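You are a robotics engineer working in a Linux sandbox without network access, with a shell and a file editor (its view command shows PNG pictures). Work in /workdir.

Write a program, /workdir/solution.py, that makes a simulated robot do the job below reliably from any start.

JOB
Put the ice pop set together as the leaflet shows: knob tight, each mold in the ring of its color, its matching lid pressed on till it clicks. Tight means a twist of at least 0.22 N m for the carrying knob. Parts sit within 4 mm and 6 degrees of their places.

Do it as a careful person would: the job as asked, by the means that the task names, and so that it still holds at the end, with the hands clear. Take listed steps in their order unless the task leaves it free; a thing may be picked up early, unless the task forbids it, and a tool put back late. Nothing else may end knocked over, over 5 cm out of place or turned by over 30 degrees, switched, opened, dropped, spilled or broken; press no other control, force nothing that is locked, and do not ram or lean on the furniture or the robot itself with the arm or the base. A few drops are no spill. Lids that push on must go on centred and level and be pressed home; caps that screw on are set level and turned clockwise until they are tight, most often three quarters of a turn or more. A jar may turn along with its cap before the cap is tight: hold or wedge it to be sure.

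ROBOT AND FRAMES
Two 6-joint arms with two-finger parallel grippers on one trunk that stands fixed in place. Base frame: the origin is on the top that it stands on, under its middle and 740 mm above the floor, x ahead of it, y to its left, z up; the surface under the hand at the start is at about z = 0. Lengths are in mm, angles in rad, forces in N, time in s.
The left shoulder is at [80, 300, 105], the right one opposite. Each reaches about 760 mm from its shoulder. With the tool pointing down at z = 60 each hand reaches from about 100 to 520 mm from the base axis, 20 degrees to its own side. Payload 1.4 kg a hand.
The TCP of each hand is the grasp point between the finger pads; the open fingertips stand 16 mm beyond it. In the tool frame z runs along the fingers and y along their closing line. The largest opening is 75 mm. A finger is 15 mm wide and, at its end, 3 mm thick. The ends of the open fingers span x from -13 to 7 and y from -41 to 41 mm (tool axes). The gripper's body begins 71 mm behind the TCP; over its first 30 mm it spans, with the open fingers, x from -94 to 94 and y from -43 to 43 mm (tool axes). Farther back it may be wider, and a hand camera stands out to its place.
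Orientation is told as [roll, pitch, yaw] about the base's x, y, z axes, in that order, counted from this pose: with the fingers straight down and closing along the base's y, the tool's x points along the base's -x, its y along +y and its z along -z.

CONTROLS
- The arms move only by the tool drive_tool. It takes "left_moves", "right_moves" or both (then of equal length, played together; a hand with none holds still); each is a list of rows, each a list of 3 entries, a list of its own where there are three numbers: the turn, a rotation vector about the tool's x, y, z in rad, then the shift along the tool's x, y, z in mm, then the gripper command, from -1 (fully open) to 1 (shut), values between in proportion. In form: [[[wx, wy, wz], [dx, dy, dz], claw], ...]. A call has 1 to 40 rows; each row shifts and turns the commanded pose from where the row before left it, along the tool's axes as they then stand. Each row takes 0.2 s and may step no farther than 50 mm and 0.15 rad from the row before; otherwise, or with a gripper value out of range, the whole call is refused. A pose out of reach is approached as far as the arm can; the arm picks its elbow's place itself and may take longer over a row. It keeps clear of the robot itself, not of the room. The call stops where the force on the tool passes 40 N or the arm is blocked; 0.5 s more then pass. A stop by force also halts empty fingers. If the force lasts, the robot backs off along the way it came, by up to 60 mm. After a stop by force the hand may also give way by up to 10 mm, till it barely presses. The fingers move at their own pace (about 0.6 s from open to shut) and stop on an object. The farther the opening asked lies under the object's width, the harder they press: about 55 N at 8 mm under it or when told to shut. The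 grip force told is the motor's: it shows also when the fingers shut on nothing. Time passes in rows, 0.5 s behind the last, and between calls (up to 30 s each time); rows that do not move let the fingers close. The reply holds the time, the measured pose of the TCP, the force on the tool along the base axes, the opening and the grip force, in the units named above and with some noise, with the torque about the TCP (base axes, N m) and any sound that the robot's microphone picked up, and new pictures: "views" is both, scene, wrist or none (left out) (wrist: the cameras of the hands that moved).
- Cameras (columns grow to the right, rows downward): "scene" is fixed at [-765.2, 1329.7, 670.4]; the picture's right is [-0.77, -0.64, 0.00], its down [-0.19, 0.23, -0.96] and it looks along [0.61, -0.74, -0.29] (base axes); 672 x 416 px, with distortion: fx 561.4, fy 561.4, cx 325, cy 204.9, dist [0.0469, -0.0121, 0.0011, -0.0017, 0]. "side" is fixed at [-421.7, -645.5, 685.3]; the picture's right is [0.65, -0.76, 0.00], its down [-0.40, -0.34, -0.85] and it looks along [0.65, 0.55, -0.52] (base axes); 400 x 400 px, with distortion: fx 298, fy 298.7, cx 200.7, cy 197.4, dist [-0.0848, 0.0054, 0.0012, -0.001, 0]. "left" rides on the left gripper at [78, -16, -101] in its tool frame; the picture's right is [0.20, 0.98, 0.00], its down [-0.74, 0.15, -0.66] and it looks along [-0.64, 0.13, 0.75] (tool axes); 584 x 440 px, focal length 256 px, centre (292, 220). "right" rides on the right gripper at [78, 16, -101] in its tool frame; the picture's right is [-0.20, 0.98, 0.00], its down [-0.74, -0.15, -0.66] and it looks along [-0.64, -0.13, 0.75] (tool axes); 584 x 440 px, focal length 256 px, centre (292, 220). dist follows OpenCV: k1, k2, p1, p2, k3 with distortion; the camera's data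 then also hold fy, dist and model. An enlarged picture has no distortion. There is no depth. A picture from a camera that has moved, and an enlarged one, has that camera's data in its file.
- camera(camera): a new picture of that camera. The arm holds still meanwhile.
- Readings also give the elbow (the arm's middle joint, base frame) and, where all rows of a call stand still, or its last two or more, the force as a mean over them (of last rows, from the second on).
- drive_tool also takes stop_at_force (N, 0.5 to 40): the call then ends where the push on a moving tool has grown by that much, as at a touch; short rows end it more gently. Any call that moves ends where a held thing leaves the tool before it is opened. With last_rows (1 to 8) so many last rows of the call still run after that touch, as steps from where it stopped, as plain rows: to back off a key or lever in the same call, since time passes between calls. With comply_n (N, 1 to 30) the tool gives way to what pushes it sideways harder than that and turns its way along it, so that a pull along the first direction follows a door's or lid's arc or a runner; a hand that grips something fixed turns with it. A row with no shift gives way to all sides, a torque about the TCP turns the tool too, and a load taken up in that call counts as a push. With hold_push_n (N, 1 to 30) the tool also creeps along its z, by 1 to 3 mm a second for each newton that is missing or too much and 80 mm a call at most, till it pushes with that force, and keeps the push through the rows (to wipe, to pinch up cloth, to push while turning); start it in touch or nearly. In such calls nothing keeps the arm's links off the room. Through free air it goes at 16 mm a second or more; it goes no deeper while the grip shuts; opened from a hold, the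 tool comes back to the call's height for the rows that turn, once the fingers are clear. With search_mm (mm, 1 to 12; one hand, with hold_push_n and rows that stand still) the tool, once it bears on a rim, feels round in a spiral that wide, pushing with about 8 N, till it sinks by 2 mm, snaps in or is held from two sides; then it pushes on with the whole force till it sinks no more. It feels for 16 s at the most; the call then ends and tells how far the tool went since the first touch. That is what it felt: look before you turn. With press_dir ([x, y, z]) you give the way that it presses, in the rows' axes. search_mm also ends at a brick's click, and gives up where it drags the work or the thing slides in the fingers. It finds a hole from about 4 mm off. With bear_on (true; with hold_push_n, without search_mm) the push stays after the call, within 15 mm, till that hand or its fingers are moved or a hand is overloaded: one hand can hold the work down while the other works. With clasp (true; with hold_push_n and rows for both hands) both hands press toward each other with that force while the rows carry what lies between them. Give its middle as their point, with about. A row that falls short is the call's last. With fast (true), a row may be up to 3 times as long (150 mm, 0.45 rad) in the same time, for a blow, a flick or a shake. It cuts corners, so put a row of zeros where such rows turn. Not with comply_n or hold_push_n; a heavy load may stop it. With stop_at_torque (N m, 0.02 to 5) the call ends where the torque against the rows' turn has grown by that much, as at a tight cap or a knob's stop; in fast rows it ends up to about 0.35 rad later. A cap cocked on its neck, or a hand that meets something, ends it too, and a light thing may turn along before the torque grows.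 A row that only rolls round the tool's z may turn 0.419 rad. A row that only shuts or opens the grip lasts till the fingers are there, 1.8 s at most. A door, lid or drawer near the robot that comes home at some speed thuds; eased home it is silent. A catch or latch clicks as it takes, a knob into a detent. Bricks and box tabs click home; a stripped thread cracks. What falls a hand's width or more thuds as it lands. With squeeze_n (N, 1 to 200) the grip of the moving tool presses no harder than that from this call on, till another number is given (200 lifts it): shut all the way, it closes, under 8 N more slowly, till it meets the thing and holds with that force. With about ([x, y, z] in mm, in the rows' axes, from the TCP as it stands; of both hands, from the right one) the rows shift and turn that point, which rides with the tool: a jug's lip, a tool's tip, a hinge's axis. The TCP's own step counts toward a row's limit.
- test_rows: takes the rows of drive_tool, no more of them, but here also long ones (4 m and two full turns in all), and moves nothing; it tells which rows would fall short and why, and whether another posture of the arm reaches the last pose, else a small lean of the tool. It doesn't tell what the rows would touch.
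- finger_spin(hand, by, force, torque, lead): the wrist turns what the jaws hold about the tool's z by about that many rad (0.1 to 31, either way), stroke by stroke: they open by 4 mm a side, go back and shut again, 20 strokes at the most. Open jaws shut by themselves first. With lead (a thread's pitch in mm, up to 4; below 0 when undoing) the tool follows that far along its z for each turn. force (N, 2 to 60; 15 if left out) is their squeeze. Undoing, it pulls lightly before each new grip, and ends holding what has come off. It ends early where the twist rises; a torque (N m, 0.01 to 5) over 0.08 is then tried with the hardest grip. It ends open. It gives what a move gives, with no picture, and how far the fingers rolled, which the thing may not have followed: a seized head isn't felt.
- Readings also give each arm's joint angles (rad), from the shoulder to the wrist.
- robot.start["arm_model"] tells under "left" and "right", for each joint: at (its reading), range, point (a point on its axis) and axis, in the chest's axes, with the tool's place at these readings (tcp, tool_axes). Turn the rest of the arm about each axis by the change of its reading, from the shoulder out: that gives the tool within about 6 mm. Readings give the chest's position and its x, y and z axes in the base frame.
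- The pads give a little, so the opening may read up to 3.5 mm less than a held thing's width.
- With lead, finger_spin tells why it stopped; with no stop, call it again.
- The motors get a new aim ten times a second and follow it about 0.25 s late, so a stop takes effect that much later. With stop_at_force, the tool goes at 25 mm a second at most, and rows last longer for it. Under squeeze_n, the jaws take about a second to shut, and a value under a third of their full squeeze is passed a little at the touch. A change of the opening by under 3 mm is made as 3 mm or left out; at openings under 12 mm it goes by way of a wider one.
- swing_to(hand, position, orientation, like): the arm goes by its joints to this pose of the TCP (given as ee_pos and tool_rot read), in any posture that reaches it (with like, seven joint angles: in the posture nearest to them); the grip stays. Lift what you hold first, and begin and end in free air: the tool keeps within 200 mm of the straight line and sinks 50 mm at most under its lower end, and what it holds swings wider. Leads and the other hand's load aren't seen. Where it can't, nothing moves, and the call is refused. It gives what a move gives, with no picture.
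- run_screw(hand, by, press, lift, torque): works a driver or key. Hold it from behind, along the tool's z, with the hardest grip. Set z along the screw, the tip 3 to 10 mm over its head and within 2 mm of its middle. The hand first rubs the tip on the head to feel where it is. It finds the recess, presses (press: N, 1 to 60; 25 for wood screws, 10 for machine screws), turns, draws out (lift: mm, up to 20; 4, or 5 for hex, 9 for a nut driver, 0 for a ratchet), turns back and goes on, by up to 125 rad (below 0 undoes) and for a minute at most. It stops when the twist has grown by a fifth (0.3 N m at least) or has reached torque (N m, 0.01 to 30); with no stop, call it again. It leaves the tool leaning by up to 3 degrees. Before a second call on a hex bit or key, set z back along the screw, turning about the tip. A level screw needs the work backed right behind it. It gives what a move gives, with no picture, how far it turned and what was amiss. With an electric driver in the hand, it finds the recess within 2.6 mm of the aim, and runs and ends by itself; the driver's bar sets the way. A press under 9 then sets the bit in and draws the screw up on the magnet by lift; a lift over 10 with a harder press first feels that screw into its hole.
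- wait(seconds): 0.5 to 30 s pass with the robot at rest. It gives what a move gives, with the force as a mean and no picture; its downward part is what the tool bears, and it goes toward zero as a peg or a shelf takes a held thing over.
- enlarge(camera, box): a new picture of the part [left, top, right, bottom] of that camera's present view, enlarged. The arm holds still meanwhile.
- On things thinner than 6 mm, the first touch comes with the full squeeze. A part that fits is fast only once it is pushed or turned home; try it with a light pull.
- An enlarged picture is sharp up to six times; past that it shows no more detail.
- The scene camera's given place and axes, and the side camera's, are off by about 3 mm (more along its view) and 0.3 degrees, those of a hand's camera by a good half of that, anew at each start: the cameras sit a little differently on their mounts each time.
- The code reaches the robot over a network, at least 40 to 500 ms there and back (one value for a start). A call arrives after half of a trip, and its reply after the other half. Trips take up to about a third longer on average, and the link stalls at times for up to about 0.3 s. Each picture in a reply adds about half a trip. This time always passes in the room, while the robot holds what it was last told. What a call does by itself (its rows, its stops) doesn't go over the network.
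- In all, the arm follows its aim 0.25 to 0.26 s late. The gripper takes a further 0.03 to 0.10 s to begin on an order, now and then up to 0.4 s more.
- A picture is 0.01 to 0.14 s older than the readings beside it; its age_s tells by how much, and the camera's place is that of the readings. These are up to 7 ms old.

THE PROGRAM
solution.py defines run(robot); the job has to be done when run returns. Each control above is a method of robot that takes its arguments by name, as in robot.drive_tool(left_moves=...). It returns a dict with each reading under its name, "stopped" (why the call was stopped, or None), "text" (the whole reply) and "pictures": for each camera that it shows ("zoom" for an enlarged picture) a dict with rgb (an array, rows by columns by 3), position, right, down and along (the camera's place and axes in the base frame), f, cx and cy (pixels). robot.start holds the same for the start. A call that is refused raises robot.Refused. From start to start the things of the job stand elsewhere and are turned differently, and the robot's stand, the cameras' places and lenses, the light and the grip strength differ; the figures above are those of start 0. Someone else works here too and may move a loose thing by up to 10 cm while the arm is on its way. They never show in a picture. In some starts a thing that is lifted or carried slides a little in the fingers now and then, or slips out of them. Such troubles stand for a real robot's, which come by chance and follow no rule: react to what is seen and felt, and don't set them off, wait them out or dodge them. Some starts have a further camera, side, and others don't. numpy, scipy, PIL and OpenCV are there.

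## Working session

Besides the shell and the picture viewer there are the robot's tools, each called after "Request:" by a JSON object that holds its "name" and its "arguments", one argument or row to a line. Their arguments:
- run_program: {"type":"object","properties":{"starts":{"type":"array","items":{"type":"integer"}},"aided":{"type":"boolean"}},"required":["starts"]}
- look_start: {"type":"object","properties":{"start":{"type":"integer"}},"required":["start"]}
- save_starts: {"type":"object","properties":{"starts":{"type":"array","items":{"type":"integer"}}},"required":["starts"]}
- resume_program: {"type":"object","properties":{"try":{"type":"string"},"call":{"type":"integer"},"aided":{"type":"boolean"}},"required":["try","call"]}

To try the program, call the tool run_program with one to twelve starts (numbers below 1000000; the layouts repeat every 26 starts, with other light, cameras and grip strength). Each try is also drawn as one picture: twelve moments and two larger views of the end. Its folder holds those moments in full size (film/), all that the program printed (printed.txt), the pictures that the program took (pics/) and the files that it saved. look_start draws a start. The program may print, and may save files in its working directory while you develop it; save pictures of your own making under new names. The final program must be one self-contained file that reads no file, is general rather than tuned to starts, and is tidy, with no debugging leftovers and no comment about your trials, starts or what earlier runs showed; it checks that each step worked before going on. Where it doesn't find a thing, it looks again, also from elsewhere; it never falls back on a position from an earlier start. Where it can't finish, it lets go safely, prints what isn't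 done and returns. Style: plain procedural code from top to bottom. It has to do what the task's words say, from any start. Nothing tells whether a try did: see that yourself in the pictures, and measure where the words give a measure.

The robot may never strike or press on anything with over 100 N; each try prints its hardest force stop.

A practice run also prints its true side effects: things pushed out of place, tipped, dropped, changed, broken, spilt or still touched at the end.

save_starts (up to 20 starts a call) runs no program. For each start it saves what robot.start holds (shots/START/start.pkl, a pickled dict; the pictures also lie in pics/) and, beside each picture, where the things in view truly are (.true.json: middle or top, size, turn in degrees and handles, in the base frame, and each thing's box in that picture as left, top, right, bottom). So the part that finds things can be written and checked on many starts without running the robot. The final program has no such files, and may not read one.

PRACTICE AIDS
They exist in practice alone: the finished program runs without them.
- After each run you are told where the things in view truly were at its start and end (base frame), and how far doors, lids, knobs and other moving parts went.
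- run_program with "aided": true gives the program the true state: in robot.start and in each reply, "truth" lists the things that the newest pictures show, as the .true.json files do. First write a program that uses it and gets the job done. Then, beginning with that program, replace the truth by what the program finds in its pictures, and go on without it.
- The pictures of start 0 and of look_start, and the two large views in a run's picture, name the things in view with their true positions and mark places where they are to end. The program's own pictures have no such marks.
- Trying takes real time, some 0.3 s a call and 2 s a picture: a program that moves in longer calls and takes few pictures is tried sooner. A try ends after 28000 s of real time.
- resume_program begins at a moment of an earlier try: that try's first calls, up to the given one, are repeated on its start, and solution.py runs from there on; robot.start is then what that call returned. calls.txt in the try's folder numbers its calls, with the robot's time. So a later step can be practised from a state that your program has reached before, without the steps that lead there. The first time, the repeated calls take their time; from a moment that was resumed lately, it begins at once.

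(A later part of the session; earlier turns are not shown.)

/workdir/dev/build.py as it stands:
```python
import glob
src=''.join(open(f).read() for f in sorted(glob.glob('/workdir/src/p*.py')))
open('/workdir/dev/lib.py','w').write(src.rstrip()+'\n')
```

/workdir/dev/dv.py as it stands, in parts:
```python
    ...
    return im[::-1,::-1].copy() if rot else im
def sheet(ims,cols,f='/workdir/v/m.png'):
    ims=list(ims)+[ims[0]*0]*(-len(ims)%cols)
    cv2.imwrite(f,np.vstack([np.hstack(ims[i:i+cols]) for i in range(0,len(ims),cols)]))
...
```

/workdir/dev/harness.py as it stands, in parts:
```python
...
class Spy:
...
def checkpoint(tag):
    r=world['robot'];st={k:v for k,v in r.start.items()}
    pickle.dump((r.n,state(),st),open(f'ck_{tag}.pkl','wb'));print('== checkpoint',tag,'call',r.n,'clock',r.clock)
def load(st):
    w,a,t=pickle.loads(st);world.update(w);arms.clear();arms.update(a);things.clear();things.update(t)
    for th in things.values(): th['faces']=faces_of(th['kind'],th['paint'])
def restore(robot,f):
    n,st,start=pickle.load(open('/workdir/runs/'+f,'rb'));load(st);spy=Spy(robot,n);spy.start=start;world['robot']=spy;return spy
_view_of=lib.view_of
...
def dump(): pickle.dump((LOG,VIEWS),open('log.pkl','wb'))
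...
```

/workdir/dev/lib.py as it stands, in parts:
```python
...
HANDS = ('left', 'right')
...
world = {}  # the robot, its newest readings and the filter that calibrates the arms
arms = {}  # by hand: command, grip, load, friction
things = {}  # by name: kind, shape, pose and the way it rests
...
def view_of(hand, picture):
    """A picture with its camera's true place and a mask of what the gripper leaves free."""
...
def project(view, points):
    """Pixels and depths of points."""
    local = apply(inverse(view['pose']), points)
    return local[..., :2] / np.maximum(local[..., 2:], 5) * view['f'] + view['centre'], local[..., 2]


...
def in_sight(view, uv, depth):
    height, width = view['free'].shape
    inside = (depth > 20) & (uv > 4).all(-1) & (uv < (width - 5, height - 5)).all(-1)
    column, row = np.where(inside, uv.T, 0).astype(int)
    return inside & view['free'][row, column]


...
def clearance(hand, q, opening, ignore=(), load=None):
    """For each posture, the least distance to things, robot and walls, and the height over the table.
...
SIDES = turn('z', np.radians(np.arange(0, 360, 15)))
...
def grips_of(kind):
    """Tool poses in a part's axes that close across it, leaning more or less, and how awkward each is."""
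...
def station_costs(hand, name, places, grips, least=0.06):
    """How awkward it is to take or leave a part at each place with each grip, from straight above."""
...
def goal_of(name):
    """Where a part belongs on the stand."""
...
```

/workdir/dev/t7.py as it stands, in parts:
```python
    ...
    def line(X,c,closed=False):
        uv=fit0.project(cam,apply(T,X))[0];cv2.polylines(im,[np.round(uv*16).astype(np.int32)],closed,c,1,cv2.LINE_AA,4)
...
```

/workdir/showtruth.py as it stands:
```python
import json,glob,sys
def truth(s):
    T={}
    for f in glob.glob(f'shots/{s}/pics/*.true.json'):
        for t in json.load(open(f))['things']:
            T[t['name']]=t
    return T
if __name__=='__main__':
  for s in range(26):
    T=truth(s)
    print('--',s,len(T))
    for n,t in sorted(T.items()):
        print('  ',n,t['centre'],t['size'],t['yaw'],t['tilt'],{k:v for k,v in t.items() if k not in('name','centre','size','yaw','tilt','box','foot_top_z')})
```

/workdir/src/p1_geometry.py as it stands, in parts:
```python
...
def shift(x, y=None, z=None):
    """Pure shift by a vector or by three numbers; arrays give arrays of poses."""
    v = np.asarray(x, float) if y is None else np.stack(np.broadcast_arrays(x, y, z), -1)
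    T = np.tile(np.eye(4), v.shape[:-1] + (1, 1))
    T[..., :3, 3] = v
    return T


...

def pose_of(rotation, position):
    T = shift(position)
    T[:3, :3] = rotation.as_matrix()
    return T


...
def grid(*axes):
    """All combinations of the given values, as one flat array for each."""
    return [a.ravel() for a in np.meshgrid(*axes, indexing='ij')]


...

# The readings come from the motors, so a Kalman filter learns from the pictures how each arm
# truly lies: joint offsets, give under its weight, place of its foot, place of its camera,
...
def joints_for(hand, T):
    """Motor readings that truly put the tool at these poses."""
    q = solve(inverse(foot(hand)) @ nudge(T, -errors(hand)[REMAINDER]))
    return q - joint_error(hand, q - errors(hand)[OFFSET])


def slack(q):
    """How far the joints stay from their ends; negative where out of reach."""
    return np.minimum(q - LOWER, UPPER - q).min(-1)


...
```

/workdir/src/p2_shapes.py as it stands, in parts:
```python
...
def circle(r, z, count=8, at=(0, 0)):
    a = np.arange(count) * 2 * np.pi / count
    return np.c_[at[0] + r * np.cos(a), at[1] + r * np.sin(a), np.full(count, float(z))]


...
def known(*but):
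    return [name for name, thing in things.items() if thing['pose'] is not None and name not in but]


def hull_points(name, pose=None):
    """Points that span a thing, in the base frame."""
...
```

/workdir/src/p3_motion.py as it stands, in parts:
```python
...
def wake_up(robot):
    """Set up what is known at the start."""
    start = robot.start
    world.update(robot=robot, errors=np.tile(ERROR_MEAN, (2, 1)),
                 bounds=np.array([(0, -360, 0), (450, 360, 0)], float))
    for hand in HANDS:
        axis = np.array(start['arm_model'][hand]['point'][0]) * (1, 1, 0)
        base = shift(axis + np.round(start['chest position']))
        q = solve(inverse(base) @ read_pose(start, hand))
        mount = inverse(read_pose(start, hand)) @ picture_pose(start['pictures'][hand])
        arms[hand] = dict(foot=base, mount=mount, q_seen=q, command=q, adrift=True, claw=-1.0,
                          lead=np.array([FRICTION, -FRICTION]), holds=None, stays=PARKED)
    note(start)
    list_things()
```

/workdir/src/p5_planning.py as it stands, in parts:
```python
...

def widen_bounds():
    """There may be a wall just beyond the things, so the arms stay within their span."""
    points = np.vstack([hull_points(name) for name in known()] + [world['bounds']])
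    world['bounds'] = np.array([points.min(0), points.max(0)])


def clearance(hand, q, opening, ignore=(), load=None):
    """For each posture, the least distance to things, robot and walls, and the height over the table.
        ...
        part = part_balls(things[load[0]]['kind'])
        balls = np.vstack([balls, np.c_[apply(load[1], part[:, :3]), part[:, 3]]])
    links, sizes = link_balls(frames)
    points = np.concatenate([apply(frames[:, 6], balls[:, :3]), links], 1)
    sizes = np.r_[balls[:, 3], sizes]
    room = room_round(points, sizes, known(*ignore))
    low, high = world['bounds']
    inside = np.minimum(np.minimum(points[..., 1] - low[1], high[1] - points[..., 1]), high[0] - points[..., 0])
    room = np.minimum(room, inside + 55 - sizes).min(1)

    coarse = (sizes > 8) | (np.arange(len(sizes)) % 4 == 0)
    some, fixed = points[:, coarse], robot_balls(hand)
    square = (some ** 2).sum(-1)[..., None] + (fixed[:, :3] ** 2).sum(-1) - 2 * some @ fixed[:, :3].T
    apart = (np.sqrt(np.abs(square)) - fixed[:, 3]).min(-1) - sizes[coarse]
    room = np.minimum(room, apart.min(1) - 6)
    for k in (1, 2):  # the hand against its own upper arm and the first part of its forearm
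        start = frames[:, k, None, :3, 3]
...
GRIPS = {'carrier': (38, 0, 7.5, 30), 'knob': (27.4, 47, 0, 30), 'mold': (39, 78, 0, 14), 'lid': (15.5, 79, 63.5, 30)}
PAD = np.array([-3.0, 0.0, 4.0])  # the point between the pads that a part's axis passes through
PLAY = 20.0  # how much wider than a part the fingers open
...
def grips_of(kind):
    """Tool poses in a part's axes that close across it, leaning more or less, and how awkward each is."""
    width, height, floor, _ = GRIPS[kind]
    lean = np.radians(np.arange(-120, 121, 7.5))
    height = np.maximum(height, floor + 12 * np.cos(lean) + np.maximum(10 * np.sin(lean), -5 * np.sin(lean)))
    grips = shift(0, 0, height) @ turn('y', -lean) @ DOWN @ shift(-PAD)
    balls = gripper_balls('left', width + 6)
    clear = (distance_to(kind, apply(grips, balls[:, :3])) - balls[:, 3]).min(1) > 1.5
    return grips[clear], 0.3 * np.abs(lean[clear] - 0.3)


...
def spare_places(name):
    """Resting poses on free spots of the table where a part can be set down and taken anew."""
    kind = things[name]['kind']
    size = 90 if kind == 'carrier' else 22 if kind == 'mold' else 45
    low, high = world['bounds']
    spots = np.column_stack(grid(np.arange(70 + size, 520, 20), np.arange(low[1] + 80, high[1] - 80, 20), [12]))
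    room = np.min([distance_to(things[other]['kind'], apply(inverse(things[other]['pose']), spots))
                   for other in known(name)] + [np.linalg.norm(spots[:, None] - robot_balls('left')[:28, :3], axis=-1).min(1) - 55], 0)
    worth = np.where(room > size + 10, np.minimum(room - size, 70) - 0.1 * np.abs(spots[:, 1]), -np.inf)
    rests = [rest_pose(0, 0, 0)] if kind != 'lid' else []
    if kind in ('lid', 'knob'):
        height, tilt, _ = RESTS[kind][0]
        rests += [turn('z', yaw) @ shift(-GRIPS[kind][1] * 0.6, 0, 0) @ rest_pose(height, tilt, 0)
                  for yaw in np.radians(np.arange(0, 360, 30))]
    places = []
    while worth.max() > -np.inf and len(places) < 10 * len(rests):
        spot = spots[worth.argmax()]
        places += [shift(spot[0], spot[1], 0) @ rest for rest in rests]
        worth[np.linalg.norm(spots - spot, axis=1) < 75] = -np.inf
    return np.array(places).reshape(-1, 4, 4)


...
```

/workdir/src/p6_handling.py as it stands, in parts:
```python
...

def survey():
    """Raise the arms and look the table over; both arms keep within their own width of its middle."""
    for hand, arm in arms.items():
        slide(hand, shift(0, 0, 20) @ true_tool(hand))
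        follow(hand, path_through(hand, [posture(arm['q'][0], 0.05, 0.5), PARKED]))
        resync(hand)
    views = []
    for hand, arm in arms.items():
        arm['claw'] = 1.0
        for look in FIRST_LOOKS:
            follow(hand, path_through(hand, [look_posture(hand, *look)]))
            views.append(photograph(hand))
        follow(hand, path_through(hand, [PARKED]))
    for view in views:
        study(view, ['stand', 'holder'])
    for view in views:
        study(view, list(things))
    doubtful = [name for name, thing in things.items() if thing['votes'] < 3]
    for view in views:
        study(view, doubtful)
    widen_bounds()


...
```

```bash
cd /workdir && cat > dev/t12.py <<'E'
from harness import *
class R: Refused=Exception;start=None
restore(R(),'012_start12/ck_down.pkl')
things['stand']['pose']=things['stand']['pose']@shift(0,0,-2)
arms['right']['holds']=None;things['carrier']['placed']=True
name='knob';kind='knob'
print(things['knob']['pose'],world['bounds'])
leans, awkward = grips_of(kind)
print(np.degrees(np.arctan2(leans[:,0,2],-leans[:,2,2])))
grips = (SIDES @ leans[:, None]).reshape(-1, 4, 4)
for h in HANDS:
    c=station_costs(h,name,np.array([things[name]['pose'], goal_of(name)]),grips).reshape(2,len(leans),-1)
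    print(h,c.min(-1))
E
python dev/t12.py
```

```text
[[  -0.05    0.72    0.69  137.67]
 [   0.05    0.7    -0.72 -468.77]
 [  -1.      0.     -0.07   17.81]
 [   0.      0.      0.      1.  ]] [[   0.   -521.31   -2.07]
 [ 708.46  424.13  266.24]]
[-120.  -112.5 -105.   -97.5  -90.   -82.5  -75.   -67.5  -60.   -52.5  -45.   -37.5  -30.   -22.5  -15.    -7.5    0.     7.5   15.    22.5   30.    37.5   45.    52.5   60.    67.5   75.    82.5
   90.    97.5  105.   112.5  120. ]
left [[1000.   1000.   1000.   1000.   1000.   1000.   1000.   1000.   1000.   1000.   1000.   1000.   1000.   1000.   1000.   1000.   1000.   1000.   1000.   1000.   1000.   1000.   1000.   1000.
  1000.   1000.   1000.   1000.   1000.   1000.   1000.   1000.   1000.  ]
 [1000.   1000.   1000.   1000.   1000.   1000.   1000.      0.79    0.44    0.4     0.65 1000.   1000.   1000.   1000.   1000.   1000.   1000.   1000.   1000.      0.      0.      0.      0.
     0.      0.      0.01 1000.   1000.   1000.   1000.   1000.   1000.  ]]
right [[1000.   1000.   1000.   1000.   1000.   1000.   1000.   1000.   1000.   1000.   1000.   1000.   1000.   1000.   1000.   1000.   1000.   1000.   1000.   1000.   1000.   1000.   1000.   1000.
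  1000.   1000.   1000.   1000.   1000.   1000.   1000.   1000.   1000.  ]
 [1000.   1000.   1000.   1000.   1000.   1000.   1000.      0.6     0.29    0.27    0.29    0.4     0.65    0.85 1000.   1000.   1000.   1000.      0.35    0.      0.      0.      0.      0.
     0.      0.01    0.01 1000.   1000.   1000.   1000.   1000.   1000.  ]]
```

```bash
cd /workdir && cat >> dev/t12.py <<'E'
hand='right';places=np.array([things[name]['pose']])
tools = (places[:, None] @ grips).reshape(-1, 4, 4)
index = np.flatnonzero((tools[:, 2, 2] < -0.2) & (np.abs(tools[:, 2, 1]) < 0.55))
q=joints_for(hand,tools[index]);q2=joints_for(hand,shift(0,0,HOVER)@tools[index])
a,hh=clearance(hand,q,47.4,[name]);a2,_=clearance(hand,q2,75,[name])
for i,k in enumerate(index):
    if abs(tools[k,2,1])<.14: print(k//24*7.5-120,k%24,tools[k,:3,2],q[i],slack(q[i]).round(2),slack(q2[i]).round(2),a[i].round(1),a2[i].round(1),hh[i].round(1))
E
python dev/t12.py | tail -45
```

```text
[[  -0.05    0.72    0.69  137.67]
 [   0.05    0.7    -0.72 -468.77]
 [  -1.      0.     -0.07   17.81]
 [   0.      0.      0.      1.  ]] [[   0.   -521.31   -2.07]
 [ 708.46  424.13  266.24]]
[-120.  -112.5 -105.   -97.5  -90.   -82.5  -75.   -67.5  -60.   -52.5  -45.   -37.5  -30.   -22.5  -15.    -7.5    0.     7.5   15.    22.5   30.    37.5   45.    52.5   60.    67.5   75.    82.5
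   90.    97.5  105.   112.5  120. ]
left [[1000.   1000.   1000.   1000.   1000.   1000.   1000.   1000.   1000.   1000.   1000.   1000.   1000.   1000.   1000.   1000.   1000.   1000.   1000.   1000.   1000.   1000.   1000.   1000.
  1000.   1000.   1000.   1000.   1000.   1000.   1000.   1000.   1000.  ]
 [1000.   1000.   1000.   1000.   1000.   1000.   1000.      0.79    0.44    0.4     0.65 1000.   1000.   1000.   1000.   1000.   1000.   1000.   1000.   1000.      0.      0.      0.      0.
     0.      0.      0.01 1000.   1000.   1000.   1000.   1000.   1000.  ]]
right [[1000.   1000.   1000.   1000.   1000.   1000.   1000.   1000.   1000.   1000.   1000.   1000.   1000.   1000.   1000.   1000.   1000.   1000.   1000.   1000.   1000.   1000.   1000.   1000.
  1000.   1000.   1000.   1000.   1000.   1000.   1000.   1000.   1000.  ]
 [1000.   1000.   1000.   1000.   1000.   1000.   1000.      0.6     0.29    0.27    0.29    0.4     0.65    0.85 1000.   1000.   1000.   1000.      0.35    0.      0.      0.      0.      0.
     0.      0.01    0.01 1000.   1000.   1000.   1000.   1000.   1000.  ]]
-120.0 12 [ 0.3  -0.31 -0.9 ] [-1.3  -0.59  2.82  0.53  0.23 -2.71] -0.65 -0.66 17.3 17.3 1.4
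-112.5 12 [ 0.22 -0.22 -0.95] [-1.24 -0.48  2.71  0.65  0.16 -2.75] -0.69 -0.69 4.1 4.1 1.3
-105.0 12 [ 0.13 -0.13 -0.98] [-1.18 -0.37  2.59  0.77  0.1  -2.79] -0.73 -0.73 -8.6 -8.6 1.5
-97.5 12 [ 0.04 -0.04 -1.  ] [-1.14 -0.25  2.48  0.88  0.05 -2.82] -0.77 -0.77 -20.3 -20.3 1.9
-90.0 12 [-0.05  0.05 -1.  ] [-1.11 -0.13  2.37  1.    0.01 -2.86] -0.8 -0.81 -31.1 -31.1 1.5
-82.5 12 [-0.14  0.15 -0.98] [-1.08 -0.01  2.25  1.12 -0.03 -2.9 ] -0.84 -0.84 -40.7 -40.7 0.6
-75.0 12 [-0.23  0.24 -0.94] [-1.05  0.11  2.14  1.24 -0.05 -2.93] -0.87 -0.87 -48.9 -48.9 -0.1
-67.5 12 [-0.31  0.32 -0.89] [-1.03  0.23  2.03  1.36 -0.07 -2.96] -0.9 -0.9 -55.6 -55.6 -0.5
-60.0 12 [-0.39  0.41 -0.83] [-1.02  0.35  1.92  1.48 -0.09 -2.99] -0.93 -0.93 -60.6 -60.6 -0.8
-52.5 12 [-0.46  0.48 -0.75] [-1.01  0.47  1.81  1.6  -0.1  -3.02] -0.96 -0.96 -69.2 -69.2 -0.8
-45.0 12 [-0.53  0.54 -0.65] [-0.99  0.59  1.7   1.72 -0.11 -3.04] -0.98 -0.98 -88.6 -88.5 -0.6
-37.5 12 [-0.58  0.6  -0.55] [-0.99  0.71  1.6   1.84 -0.11 -3.07] -1.01 -1.01 -105.9 -105.9 -19.5
-30.0 12 [-0.63  0.65 -0.43] [-0.98  0.83  1.49  1.96 -0.12 -3.09] -1.03 -1.03 -120.9 -120.8 -38.4
-22.5 12 [-0.66  0.68 -0.31] [-0.97  0.95  1.4   2.07 -0.12 -3.11] -1.05 -1.05 -133.2 -133.2 -56.8
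22.5 0 [-0.66  0.68 -0.31] [-0.96  1.22  1.19  2.   -0.11  0.03] -0.47 -0.6 -151.2 -151.2 -60.8
30.0 0 [-0.63  0.65 -0.43] [-0.97  1.11  1.27  1.9  -0.11  0.05] -0.36 -0.52 -145.9 -145.9 -37.2
37.5 0 [-0.58  0.6  -0.55] [-0.97  1.    1.35  1.79 -0.1   0.07] -0.26 -0.43 -137.6 -137.5 -22.6
45.0 0 [-0.53  0.54 -0.65] [-0.97  0.89  1.44  1.68 -0.09  0.08] -0.15 -0.34 -126.4 -126.3 -7.7
52.5 0 [-0.46  0.48 -0.75] [-0.98  0.78  1.54  1.57 -0.08  0.1 ] -0.03 -0.24 -112.4 -112.4 2.1
60.0 0 [-0.39  0.41 -0.83] [-0.98  0.66  1.64  1.45 -0.07  0.12] 0.08 -0.14 -96.1 -96.1 1.6
67.5 0 [-0.31  0.32 -0.89] [-0.99  0.54  1.75  1.34 -0.05  0.14] 0.2 -0.03 -86.9 -86.8 1.4
75.0 0 [-0.23  0.24 -0.94] [-1.    0.42  1.86  1.22 -0.03  0.16] 0.32 0.07 -76.0 -76.0 1.3
82.5 0 [-0.14  0.15 -0.98] [-1.01  0.3   1.97  1.1  -0.01  0.18] 0.44 0.18 -63.4 -63.3 1.5
90.0 0 [-0.05  0.05 -1.  ] [-1.02  0.18  2.08  0.98  0.01  0.2 ] 0.55 0.29 -49.2 -49.2 1.8
97.5 0 [ 0.04 -0.04 -1.  ] [-1.04  0.05  2.19  0.86  0.04  0.22] 0.67 0.4 -33.8 -33.7 1.6
105.0 0 [ 0.13 -0.13 -0.98] [-1.06 -0.07  2.3   0.75  0.07  0.23] 0.75 0.51 -17.3 -17.3 0.7
112.5 0 [ 0.22 -0.22 -0.95] [-1.09 -0.19  2.42  0.63  0.11  0.25] 0.64 0.62 -0.1 -3.5 0.0
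120.0 0 [ 0.3  -0.31 -0.9 ] [-1.12 -0.31  2.53  0.51  0.16  0.27] 0.52 0.72 12.0 4.4 -0.5
```

```bash
cd /workdir && ls dev; cat > dev/t13.py <<'E'
import pickle,numpy as np,cv2,sys
sys.path.insert(0,'/workdir')
from showtruth import truth
ims=[]
for s in range(int(sys.argv[1]),int(sys.argv[2])):
    st=pickle.load(open(f'/workdir/shots/{s}/start.pkl','rb'));p=st['pictures']['scene']
    X,Y=np.meshgrid(np.arange(900,-150,-4.),np.arange(950,-950,-4.),indexing='ij')
    P=np.stack([X,Y,0*X],-1)-p['position'];R=np.array([p['right'],p['down'],p['along']])
    L=P@R.T;K=np.array([[p['f'],0,p['cx']],[0,p.get('fy',p['f']),p['cy']],[0,0,1]])
    uv=cv2.projectPoints(L.reshape(-1,3),np.zeros(3),np.zeros(3),K,np.array(p.get('dist',[0]*5),float))[0].reshape(*X.shape,2).astype(np.float32)
    im=cv2.remap(p['rgb'][...,::-1].copy(),uv,None,cv2.INTER_CUBIC).astype(float);im=np.clip(im*110/np.median(im),0,255).astype(np.uint8)
    for y in range(-900,901,100): cv2.line(im,(int((950-y)/4),250),(int((950-y)/4),262),(0,255,255) if y%500 else (0,0,255),1)
    T=truth(s)
    for n,t in T.items(): cv2.circle(im,(int((950-t['centre'][1])/4),int((900-t['centre'][0])/4)),2,(0,255,0),-1)
    ys=[t['centre'][1] for t in T.values()]
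    cv2.putText(im,f"{s} {min(ys):.0f} {max(ys):.0f} cam{np.round(p['position'])[:2]}",(3,14),0,.45,(255,255,255));ims.append(im)
ims+=[ims[0]*0]*(-len(ims)%4)
cv2.imwrite('/workdir/v/m.png',np.vstack([np.hstack(ims[i:i+4]) for i in range(0,len(ims),4)]))
E
python dev/t13.py 0 16
```

```text
__pycache__
build.py
cal.pkl
dv.py
err12.pkl
err13.pkl
fit0.py
geo.py
harness.py
kin.py
lib.py
mont.py
t1.py
t10.py
t11.py
t12.py
t2.py
t3.py
t4.py
t5.py
t6.py
t7.py
t8.py
t9.py
util.py
```

View /workdir/v/m.png

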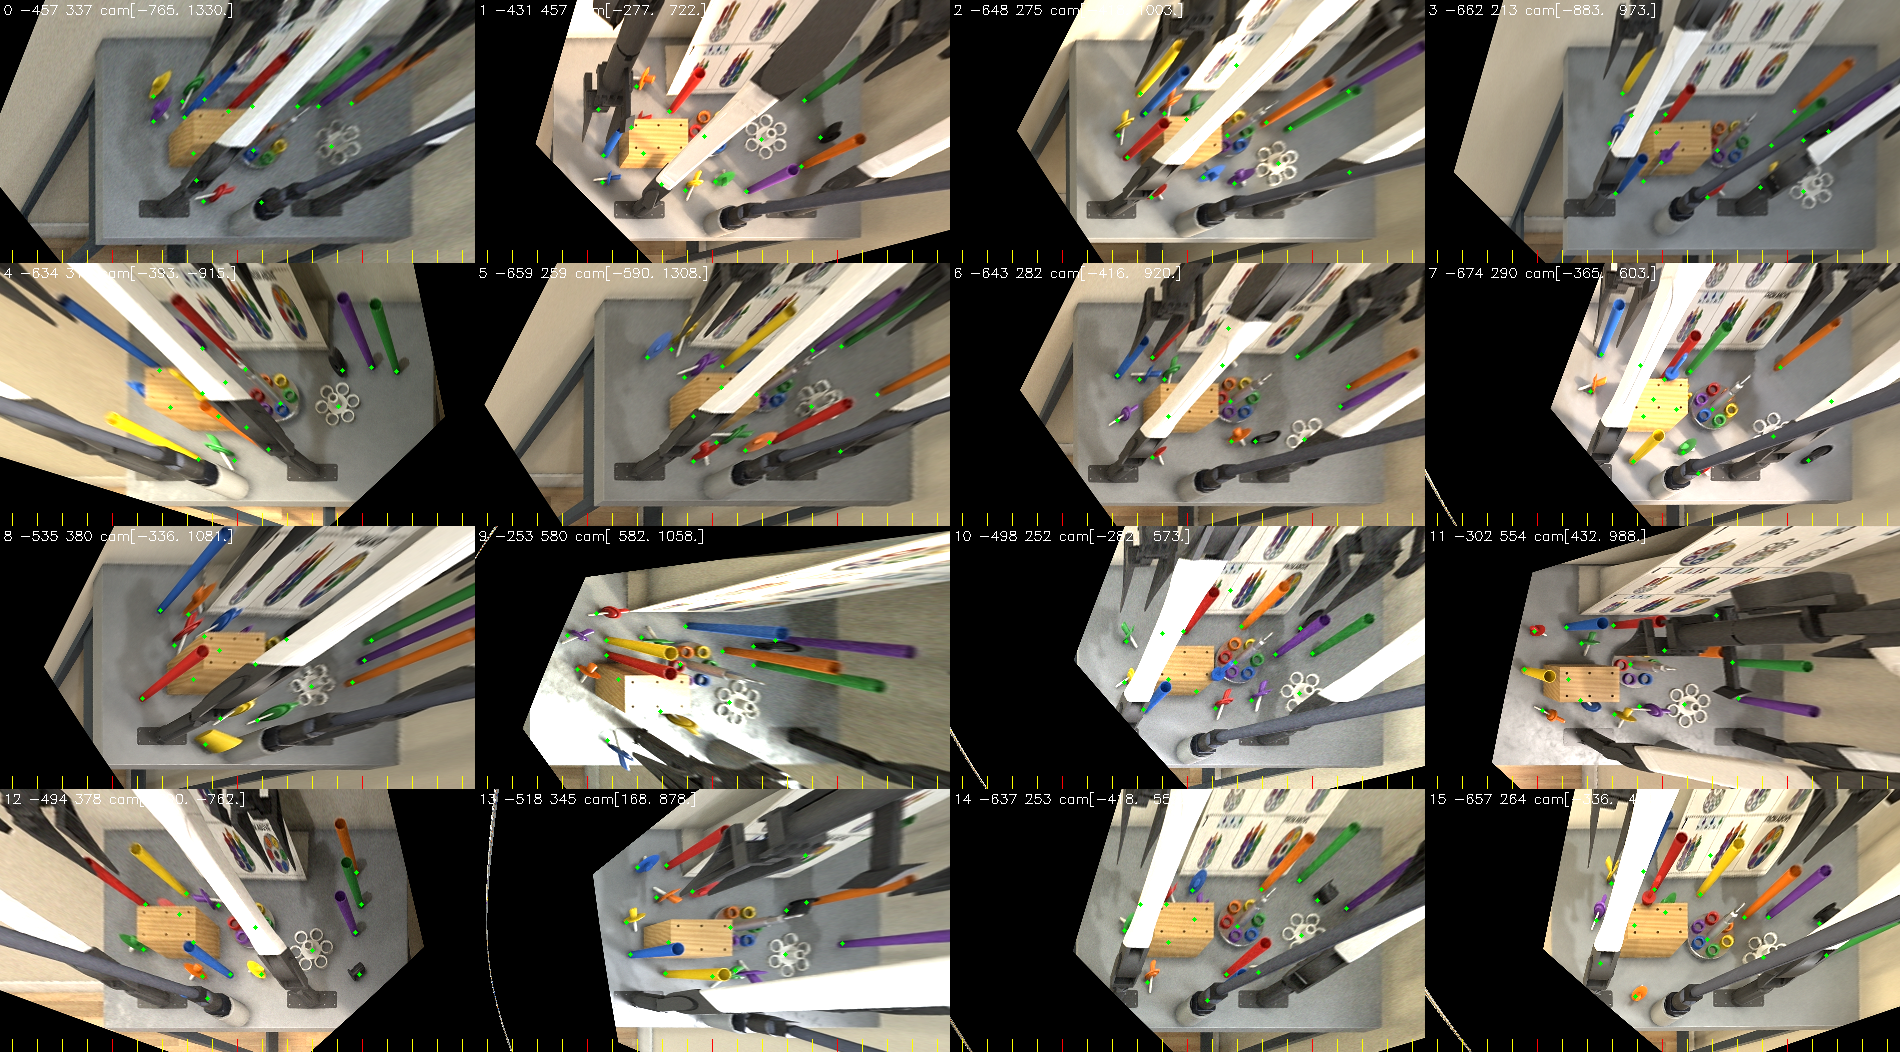

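```bash
cd /workdir && ls runs runs/011* | head -50; cat dev/t8.py
```

```text
runs:
003_start2
004_start0
005_start0
006_start12
007_start12
008_start12
008_start13
009_start12
010_start12
011_start7
011_start8
012_start12

runs/011_start7:
calls.txt
film
film.png
log.pkl
pics
printed.txt
solution.py

runs/011_start8:
calls.txt
film
film.png
log.pkl
pics
printed.txt
solution.py
from dv import *
s=int(sys.argv[1]);L=pickle.load(open(f'/workdir/runs/011_start{s}/log.pkl','rb'))
wake_up(Fake(L[0][1]));ims=[]
for k in (5,6,4,13,14,12,15,2,10,9):
    h,p,A=L[k+1]
    for x in HANDS: arms[x].update(A[x])
    v=view_of(h,p);t=time.time();out=[]
    for n in things:
        if things[n]['pose'] is not None: r=confirm(v,n);out+=[f'{n}:{r}'] if r is not None else []
    t1=time.time()
    for n in things:
        if things[n]['pose'] is None and discover(v,n): out.append('NEW '+n)
    print(k,h,'%.1f %.1f'%(t1-t,time.time()-t1),out);ims.append(overlay(v,sc=1))
compare(s);sheet(ims[:9],3)
```

```bash
cd /workdir && cat > dev/t14.py <<'E'
from harness import *
run=sys.argv[1]
L,V=pickle.load(open(f'/workdir/runs/{run}/log.pkl','rb'))
class R: Refused=Exception;start=None
restore(R(),f'{run}/ck_survey.pkl');ims=[]
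for k,h,p,st in V[:12]:
    arms[h]['opening']=0;v=lib._view_of(h,p) if hasattr(lib,'_view_of') else view_of(h,p)
    X,Y=np.meshgrid(np.arange(900,-150,-4.),np.arange(950,-950,-4.),indexing='ij')
    uv,d=project(v,np.stack([X,Y,0*X],-1).reshape(-1,3));ok=in_sight(v,uv,d).reshape(X.shape)
    im=cv2.remap(v['image'][...,::-1].copy(),uv.reshape(*X.shape,2).astype(np.float32),None,cv2.INTER_LINEAR)*ok[...,None]
    ims.append(np.clip(im*1.3,0,255).astype(np.uint8))
sheet(ims,3)
E
python dev/t14.py 012_start12
```

```text
(no output)
```

View /workdir/v/m.png

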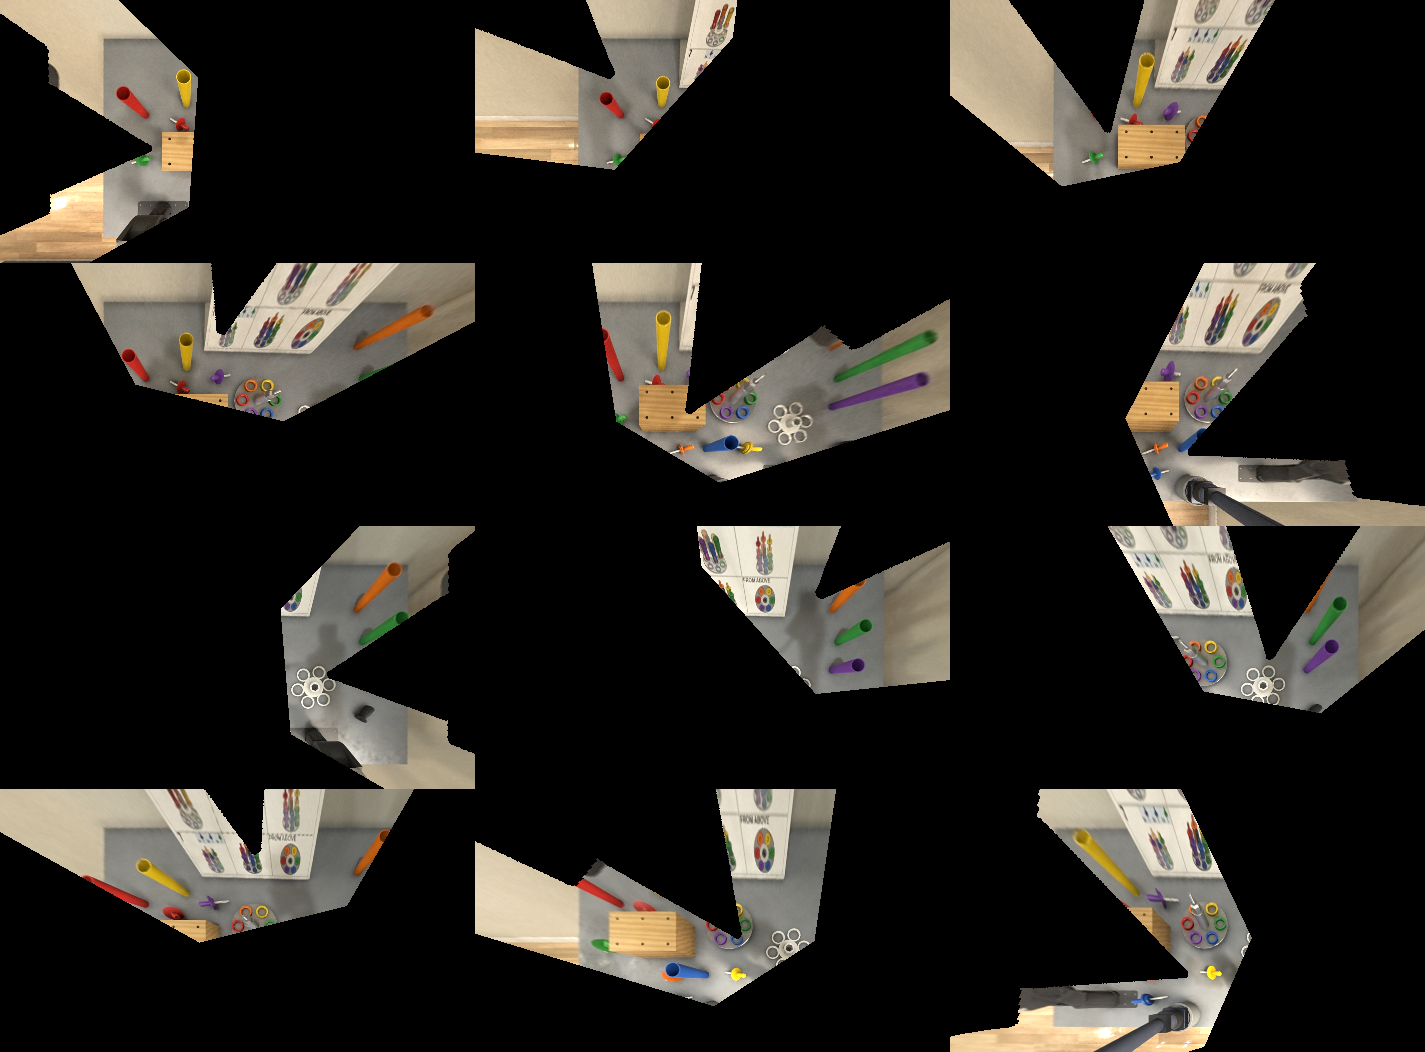

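```bash
cd /workdir && python - <<'E'
def sub(f,a,b):
    s=open(f).read();assert a in s,(f,a);open(f,'w').write(s.replace(a,b))
sub('src/p5_planning.py','''def widen_bounds():
    """There may be a wall just beyond the things, so the arms stay within their span."""
    points = np.vstack([hull_points(name) for name in known()] + [world['bounds']])
    world['bounds'] = np.array([points.min(0), points.max(0)])


''','')
sub('src/p5_planning.py',"inside + 55 - sizes","inside - sizes")
sub('src/p5_planning.py',"PAD = np.array([-3.0, 0.0, 4.0])","PAD = np.array([-3.0, 0.0, 6.5])")
sub('src/p5_planning.py',"floor + 12 * np.cos(lean)","floor + 9.5 * np.cos(lean)")
sub('src/p5_planning.py',"np.arange(low[1] + 80, high[1] - 80, 20)","np.arange(low[1] + 130, high[1] - 130, 20)")
sub('src/p3_motion.py',"bounds=np.array([(0, -360, 0), (450, 360, 0)], float))","bounds=np.array([(0, -400), (520, 400)], float))")
sub('src/p6_handling.py',"    widen_bounds()\n","    find_table(views)\n")
sub('src/p6_handling.py','''def survey():''','''def find_table(views):
    """Walls may stand at the table's edges: long lines, beyond all things, where the tint changes."""
    lines = np.arange(-100, 1000, 5.0), np.arange(-1100, 1100, 5.0)
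    points, tints = np.column_stack(grid(*lines, [0])), []
    for view in views:
        uv, depth = project(view, points)
        tint = np.log((view['image'][..., 0] + 8) / (view['image'][..., 2] + 8))
        tint = cv2.remap(cv2.blur(tint, (3, 3)), uv.reshape(len(lines[0]), -1, 2).astype(np.float32), None, 1)
        tints.append(np.where(in_sight(view, uv, depth).reshape(tint.shape), tint, np.nan))
    spanned = np.vstack([hull_points(name)[:, :2] for name in known()] + [world['bounds'] * 0.9])
    for axis, way in ((0, 1), (1, 1), (1, -1)):
        rise = np.clip(np.roll(tints, -2, axis + 1) - np.roll(tints, 2, axis + 1), -0.15, 0.15)
        along = (0, 2 - axis)
        strength = np.abs(np.nansum(rise, along)) / (np.isfinite(rise).sum(along) + 100)
        last = (way * spanned[:, axis]).max()
        strength[(way * lines[axis] < last + 15) | (way * lines[axis] > last + 450)] = 0
        edges = way * lines[axis][strength > max(0.7 * strength.max(), 0.02)]
        world['bounds'][int(way > 0), axis] = way * (edges.min() + 5 if len(edges) else last + 55)


def survey():''')
E
python dev/build.py; cat > dev/t15.py <<'E'
from harness import *
import harness
run=sys.argv[1]
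L,V=pickle.load(open(f'/workdir/runs/{run}/log.pkl','rb'))
class R: Refused=Exception;start=None
restore(R(),f'{run}/ck_survey.pkl');vs=[]
for k,h,p,st in V[:12]:
    arms[h]['opening']=0;vs.append(harness._view_of(h,p))
world['bounds']=np.array([(0, -400), (520, 400)], float)
t=time.time();find_table(vs);print(world['bounds'],time.time()-t)
E
python dev/t15.py 012_start12
cat > solution.py <<'E'
import sys; sys.path.insert(0,'/workdir/dev')
from harness import *
def run(robot):
  try:
    robot=Spy(robot);wake_up(robot);survey()
    print('missing',[n for n in things if things[n]['pose'] is None],'votes',[t['votes'] for t in things.values()],world['bounds'].ravel())
    checkpoint('survey')
  finally: dump()
E
```

```text
[[   0. -680.]
 [ 995.  535.]] 0.15415740013122559
```

```bash
cd /workdir && python - <<'E'
def sub(f,a,b):
    s=open(f).read();assert a in s,(f,a);open(f,'w').write(s.replace(a,b))
sub('src/p6_handling.py','''        rise = np.clip(np.roll(tints, -2, axis + 1) - np.roll(tints, 2, axis + 1), -0.15, 0.15)
        along = (0, 2 - axis)
        strength = np.abs(np.nansum(rise, along)) / (np.isfinite(rise).sum(along) + 100)
        last = (way * spanned[:, axis]).max()
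        strength[(way * lines[axis] < last + 15) | (way * lines[axis] > last + 450)] = 0
        edges = way * lines[axis][strength > max(0.7 * strength.max(), 0.02)]
''','''        across = np.moveaxis(tints, axis + 1, 0)
        rise = np.clip(across[4:] - across[:-4], -0.15, 0.15)
        strength = np.abs(np.nansum(rise, (1, 2))) / (np.isfinite(rise).sum((1, 2)) + 100)
        out, last = way * lines[axis][2:-2], (way * spanned[:, axis]).max()
        strength[(out < last) | (out > last + 450)] = 0
        edges = out[strength > max(0.7 * strength.max(), 0.02)]
''')
E
python dev/build.py; python dev/t15.py 012_start12
```

```text
[[   0.   -680.  ]
 [ 763.46  535.  ]] 0.1640331745147705
```

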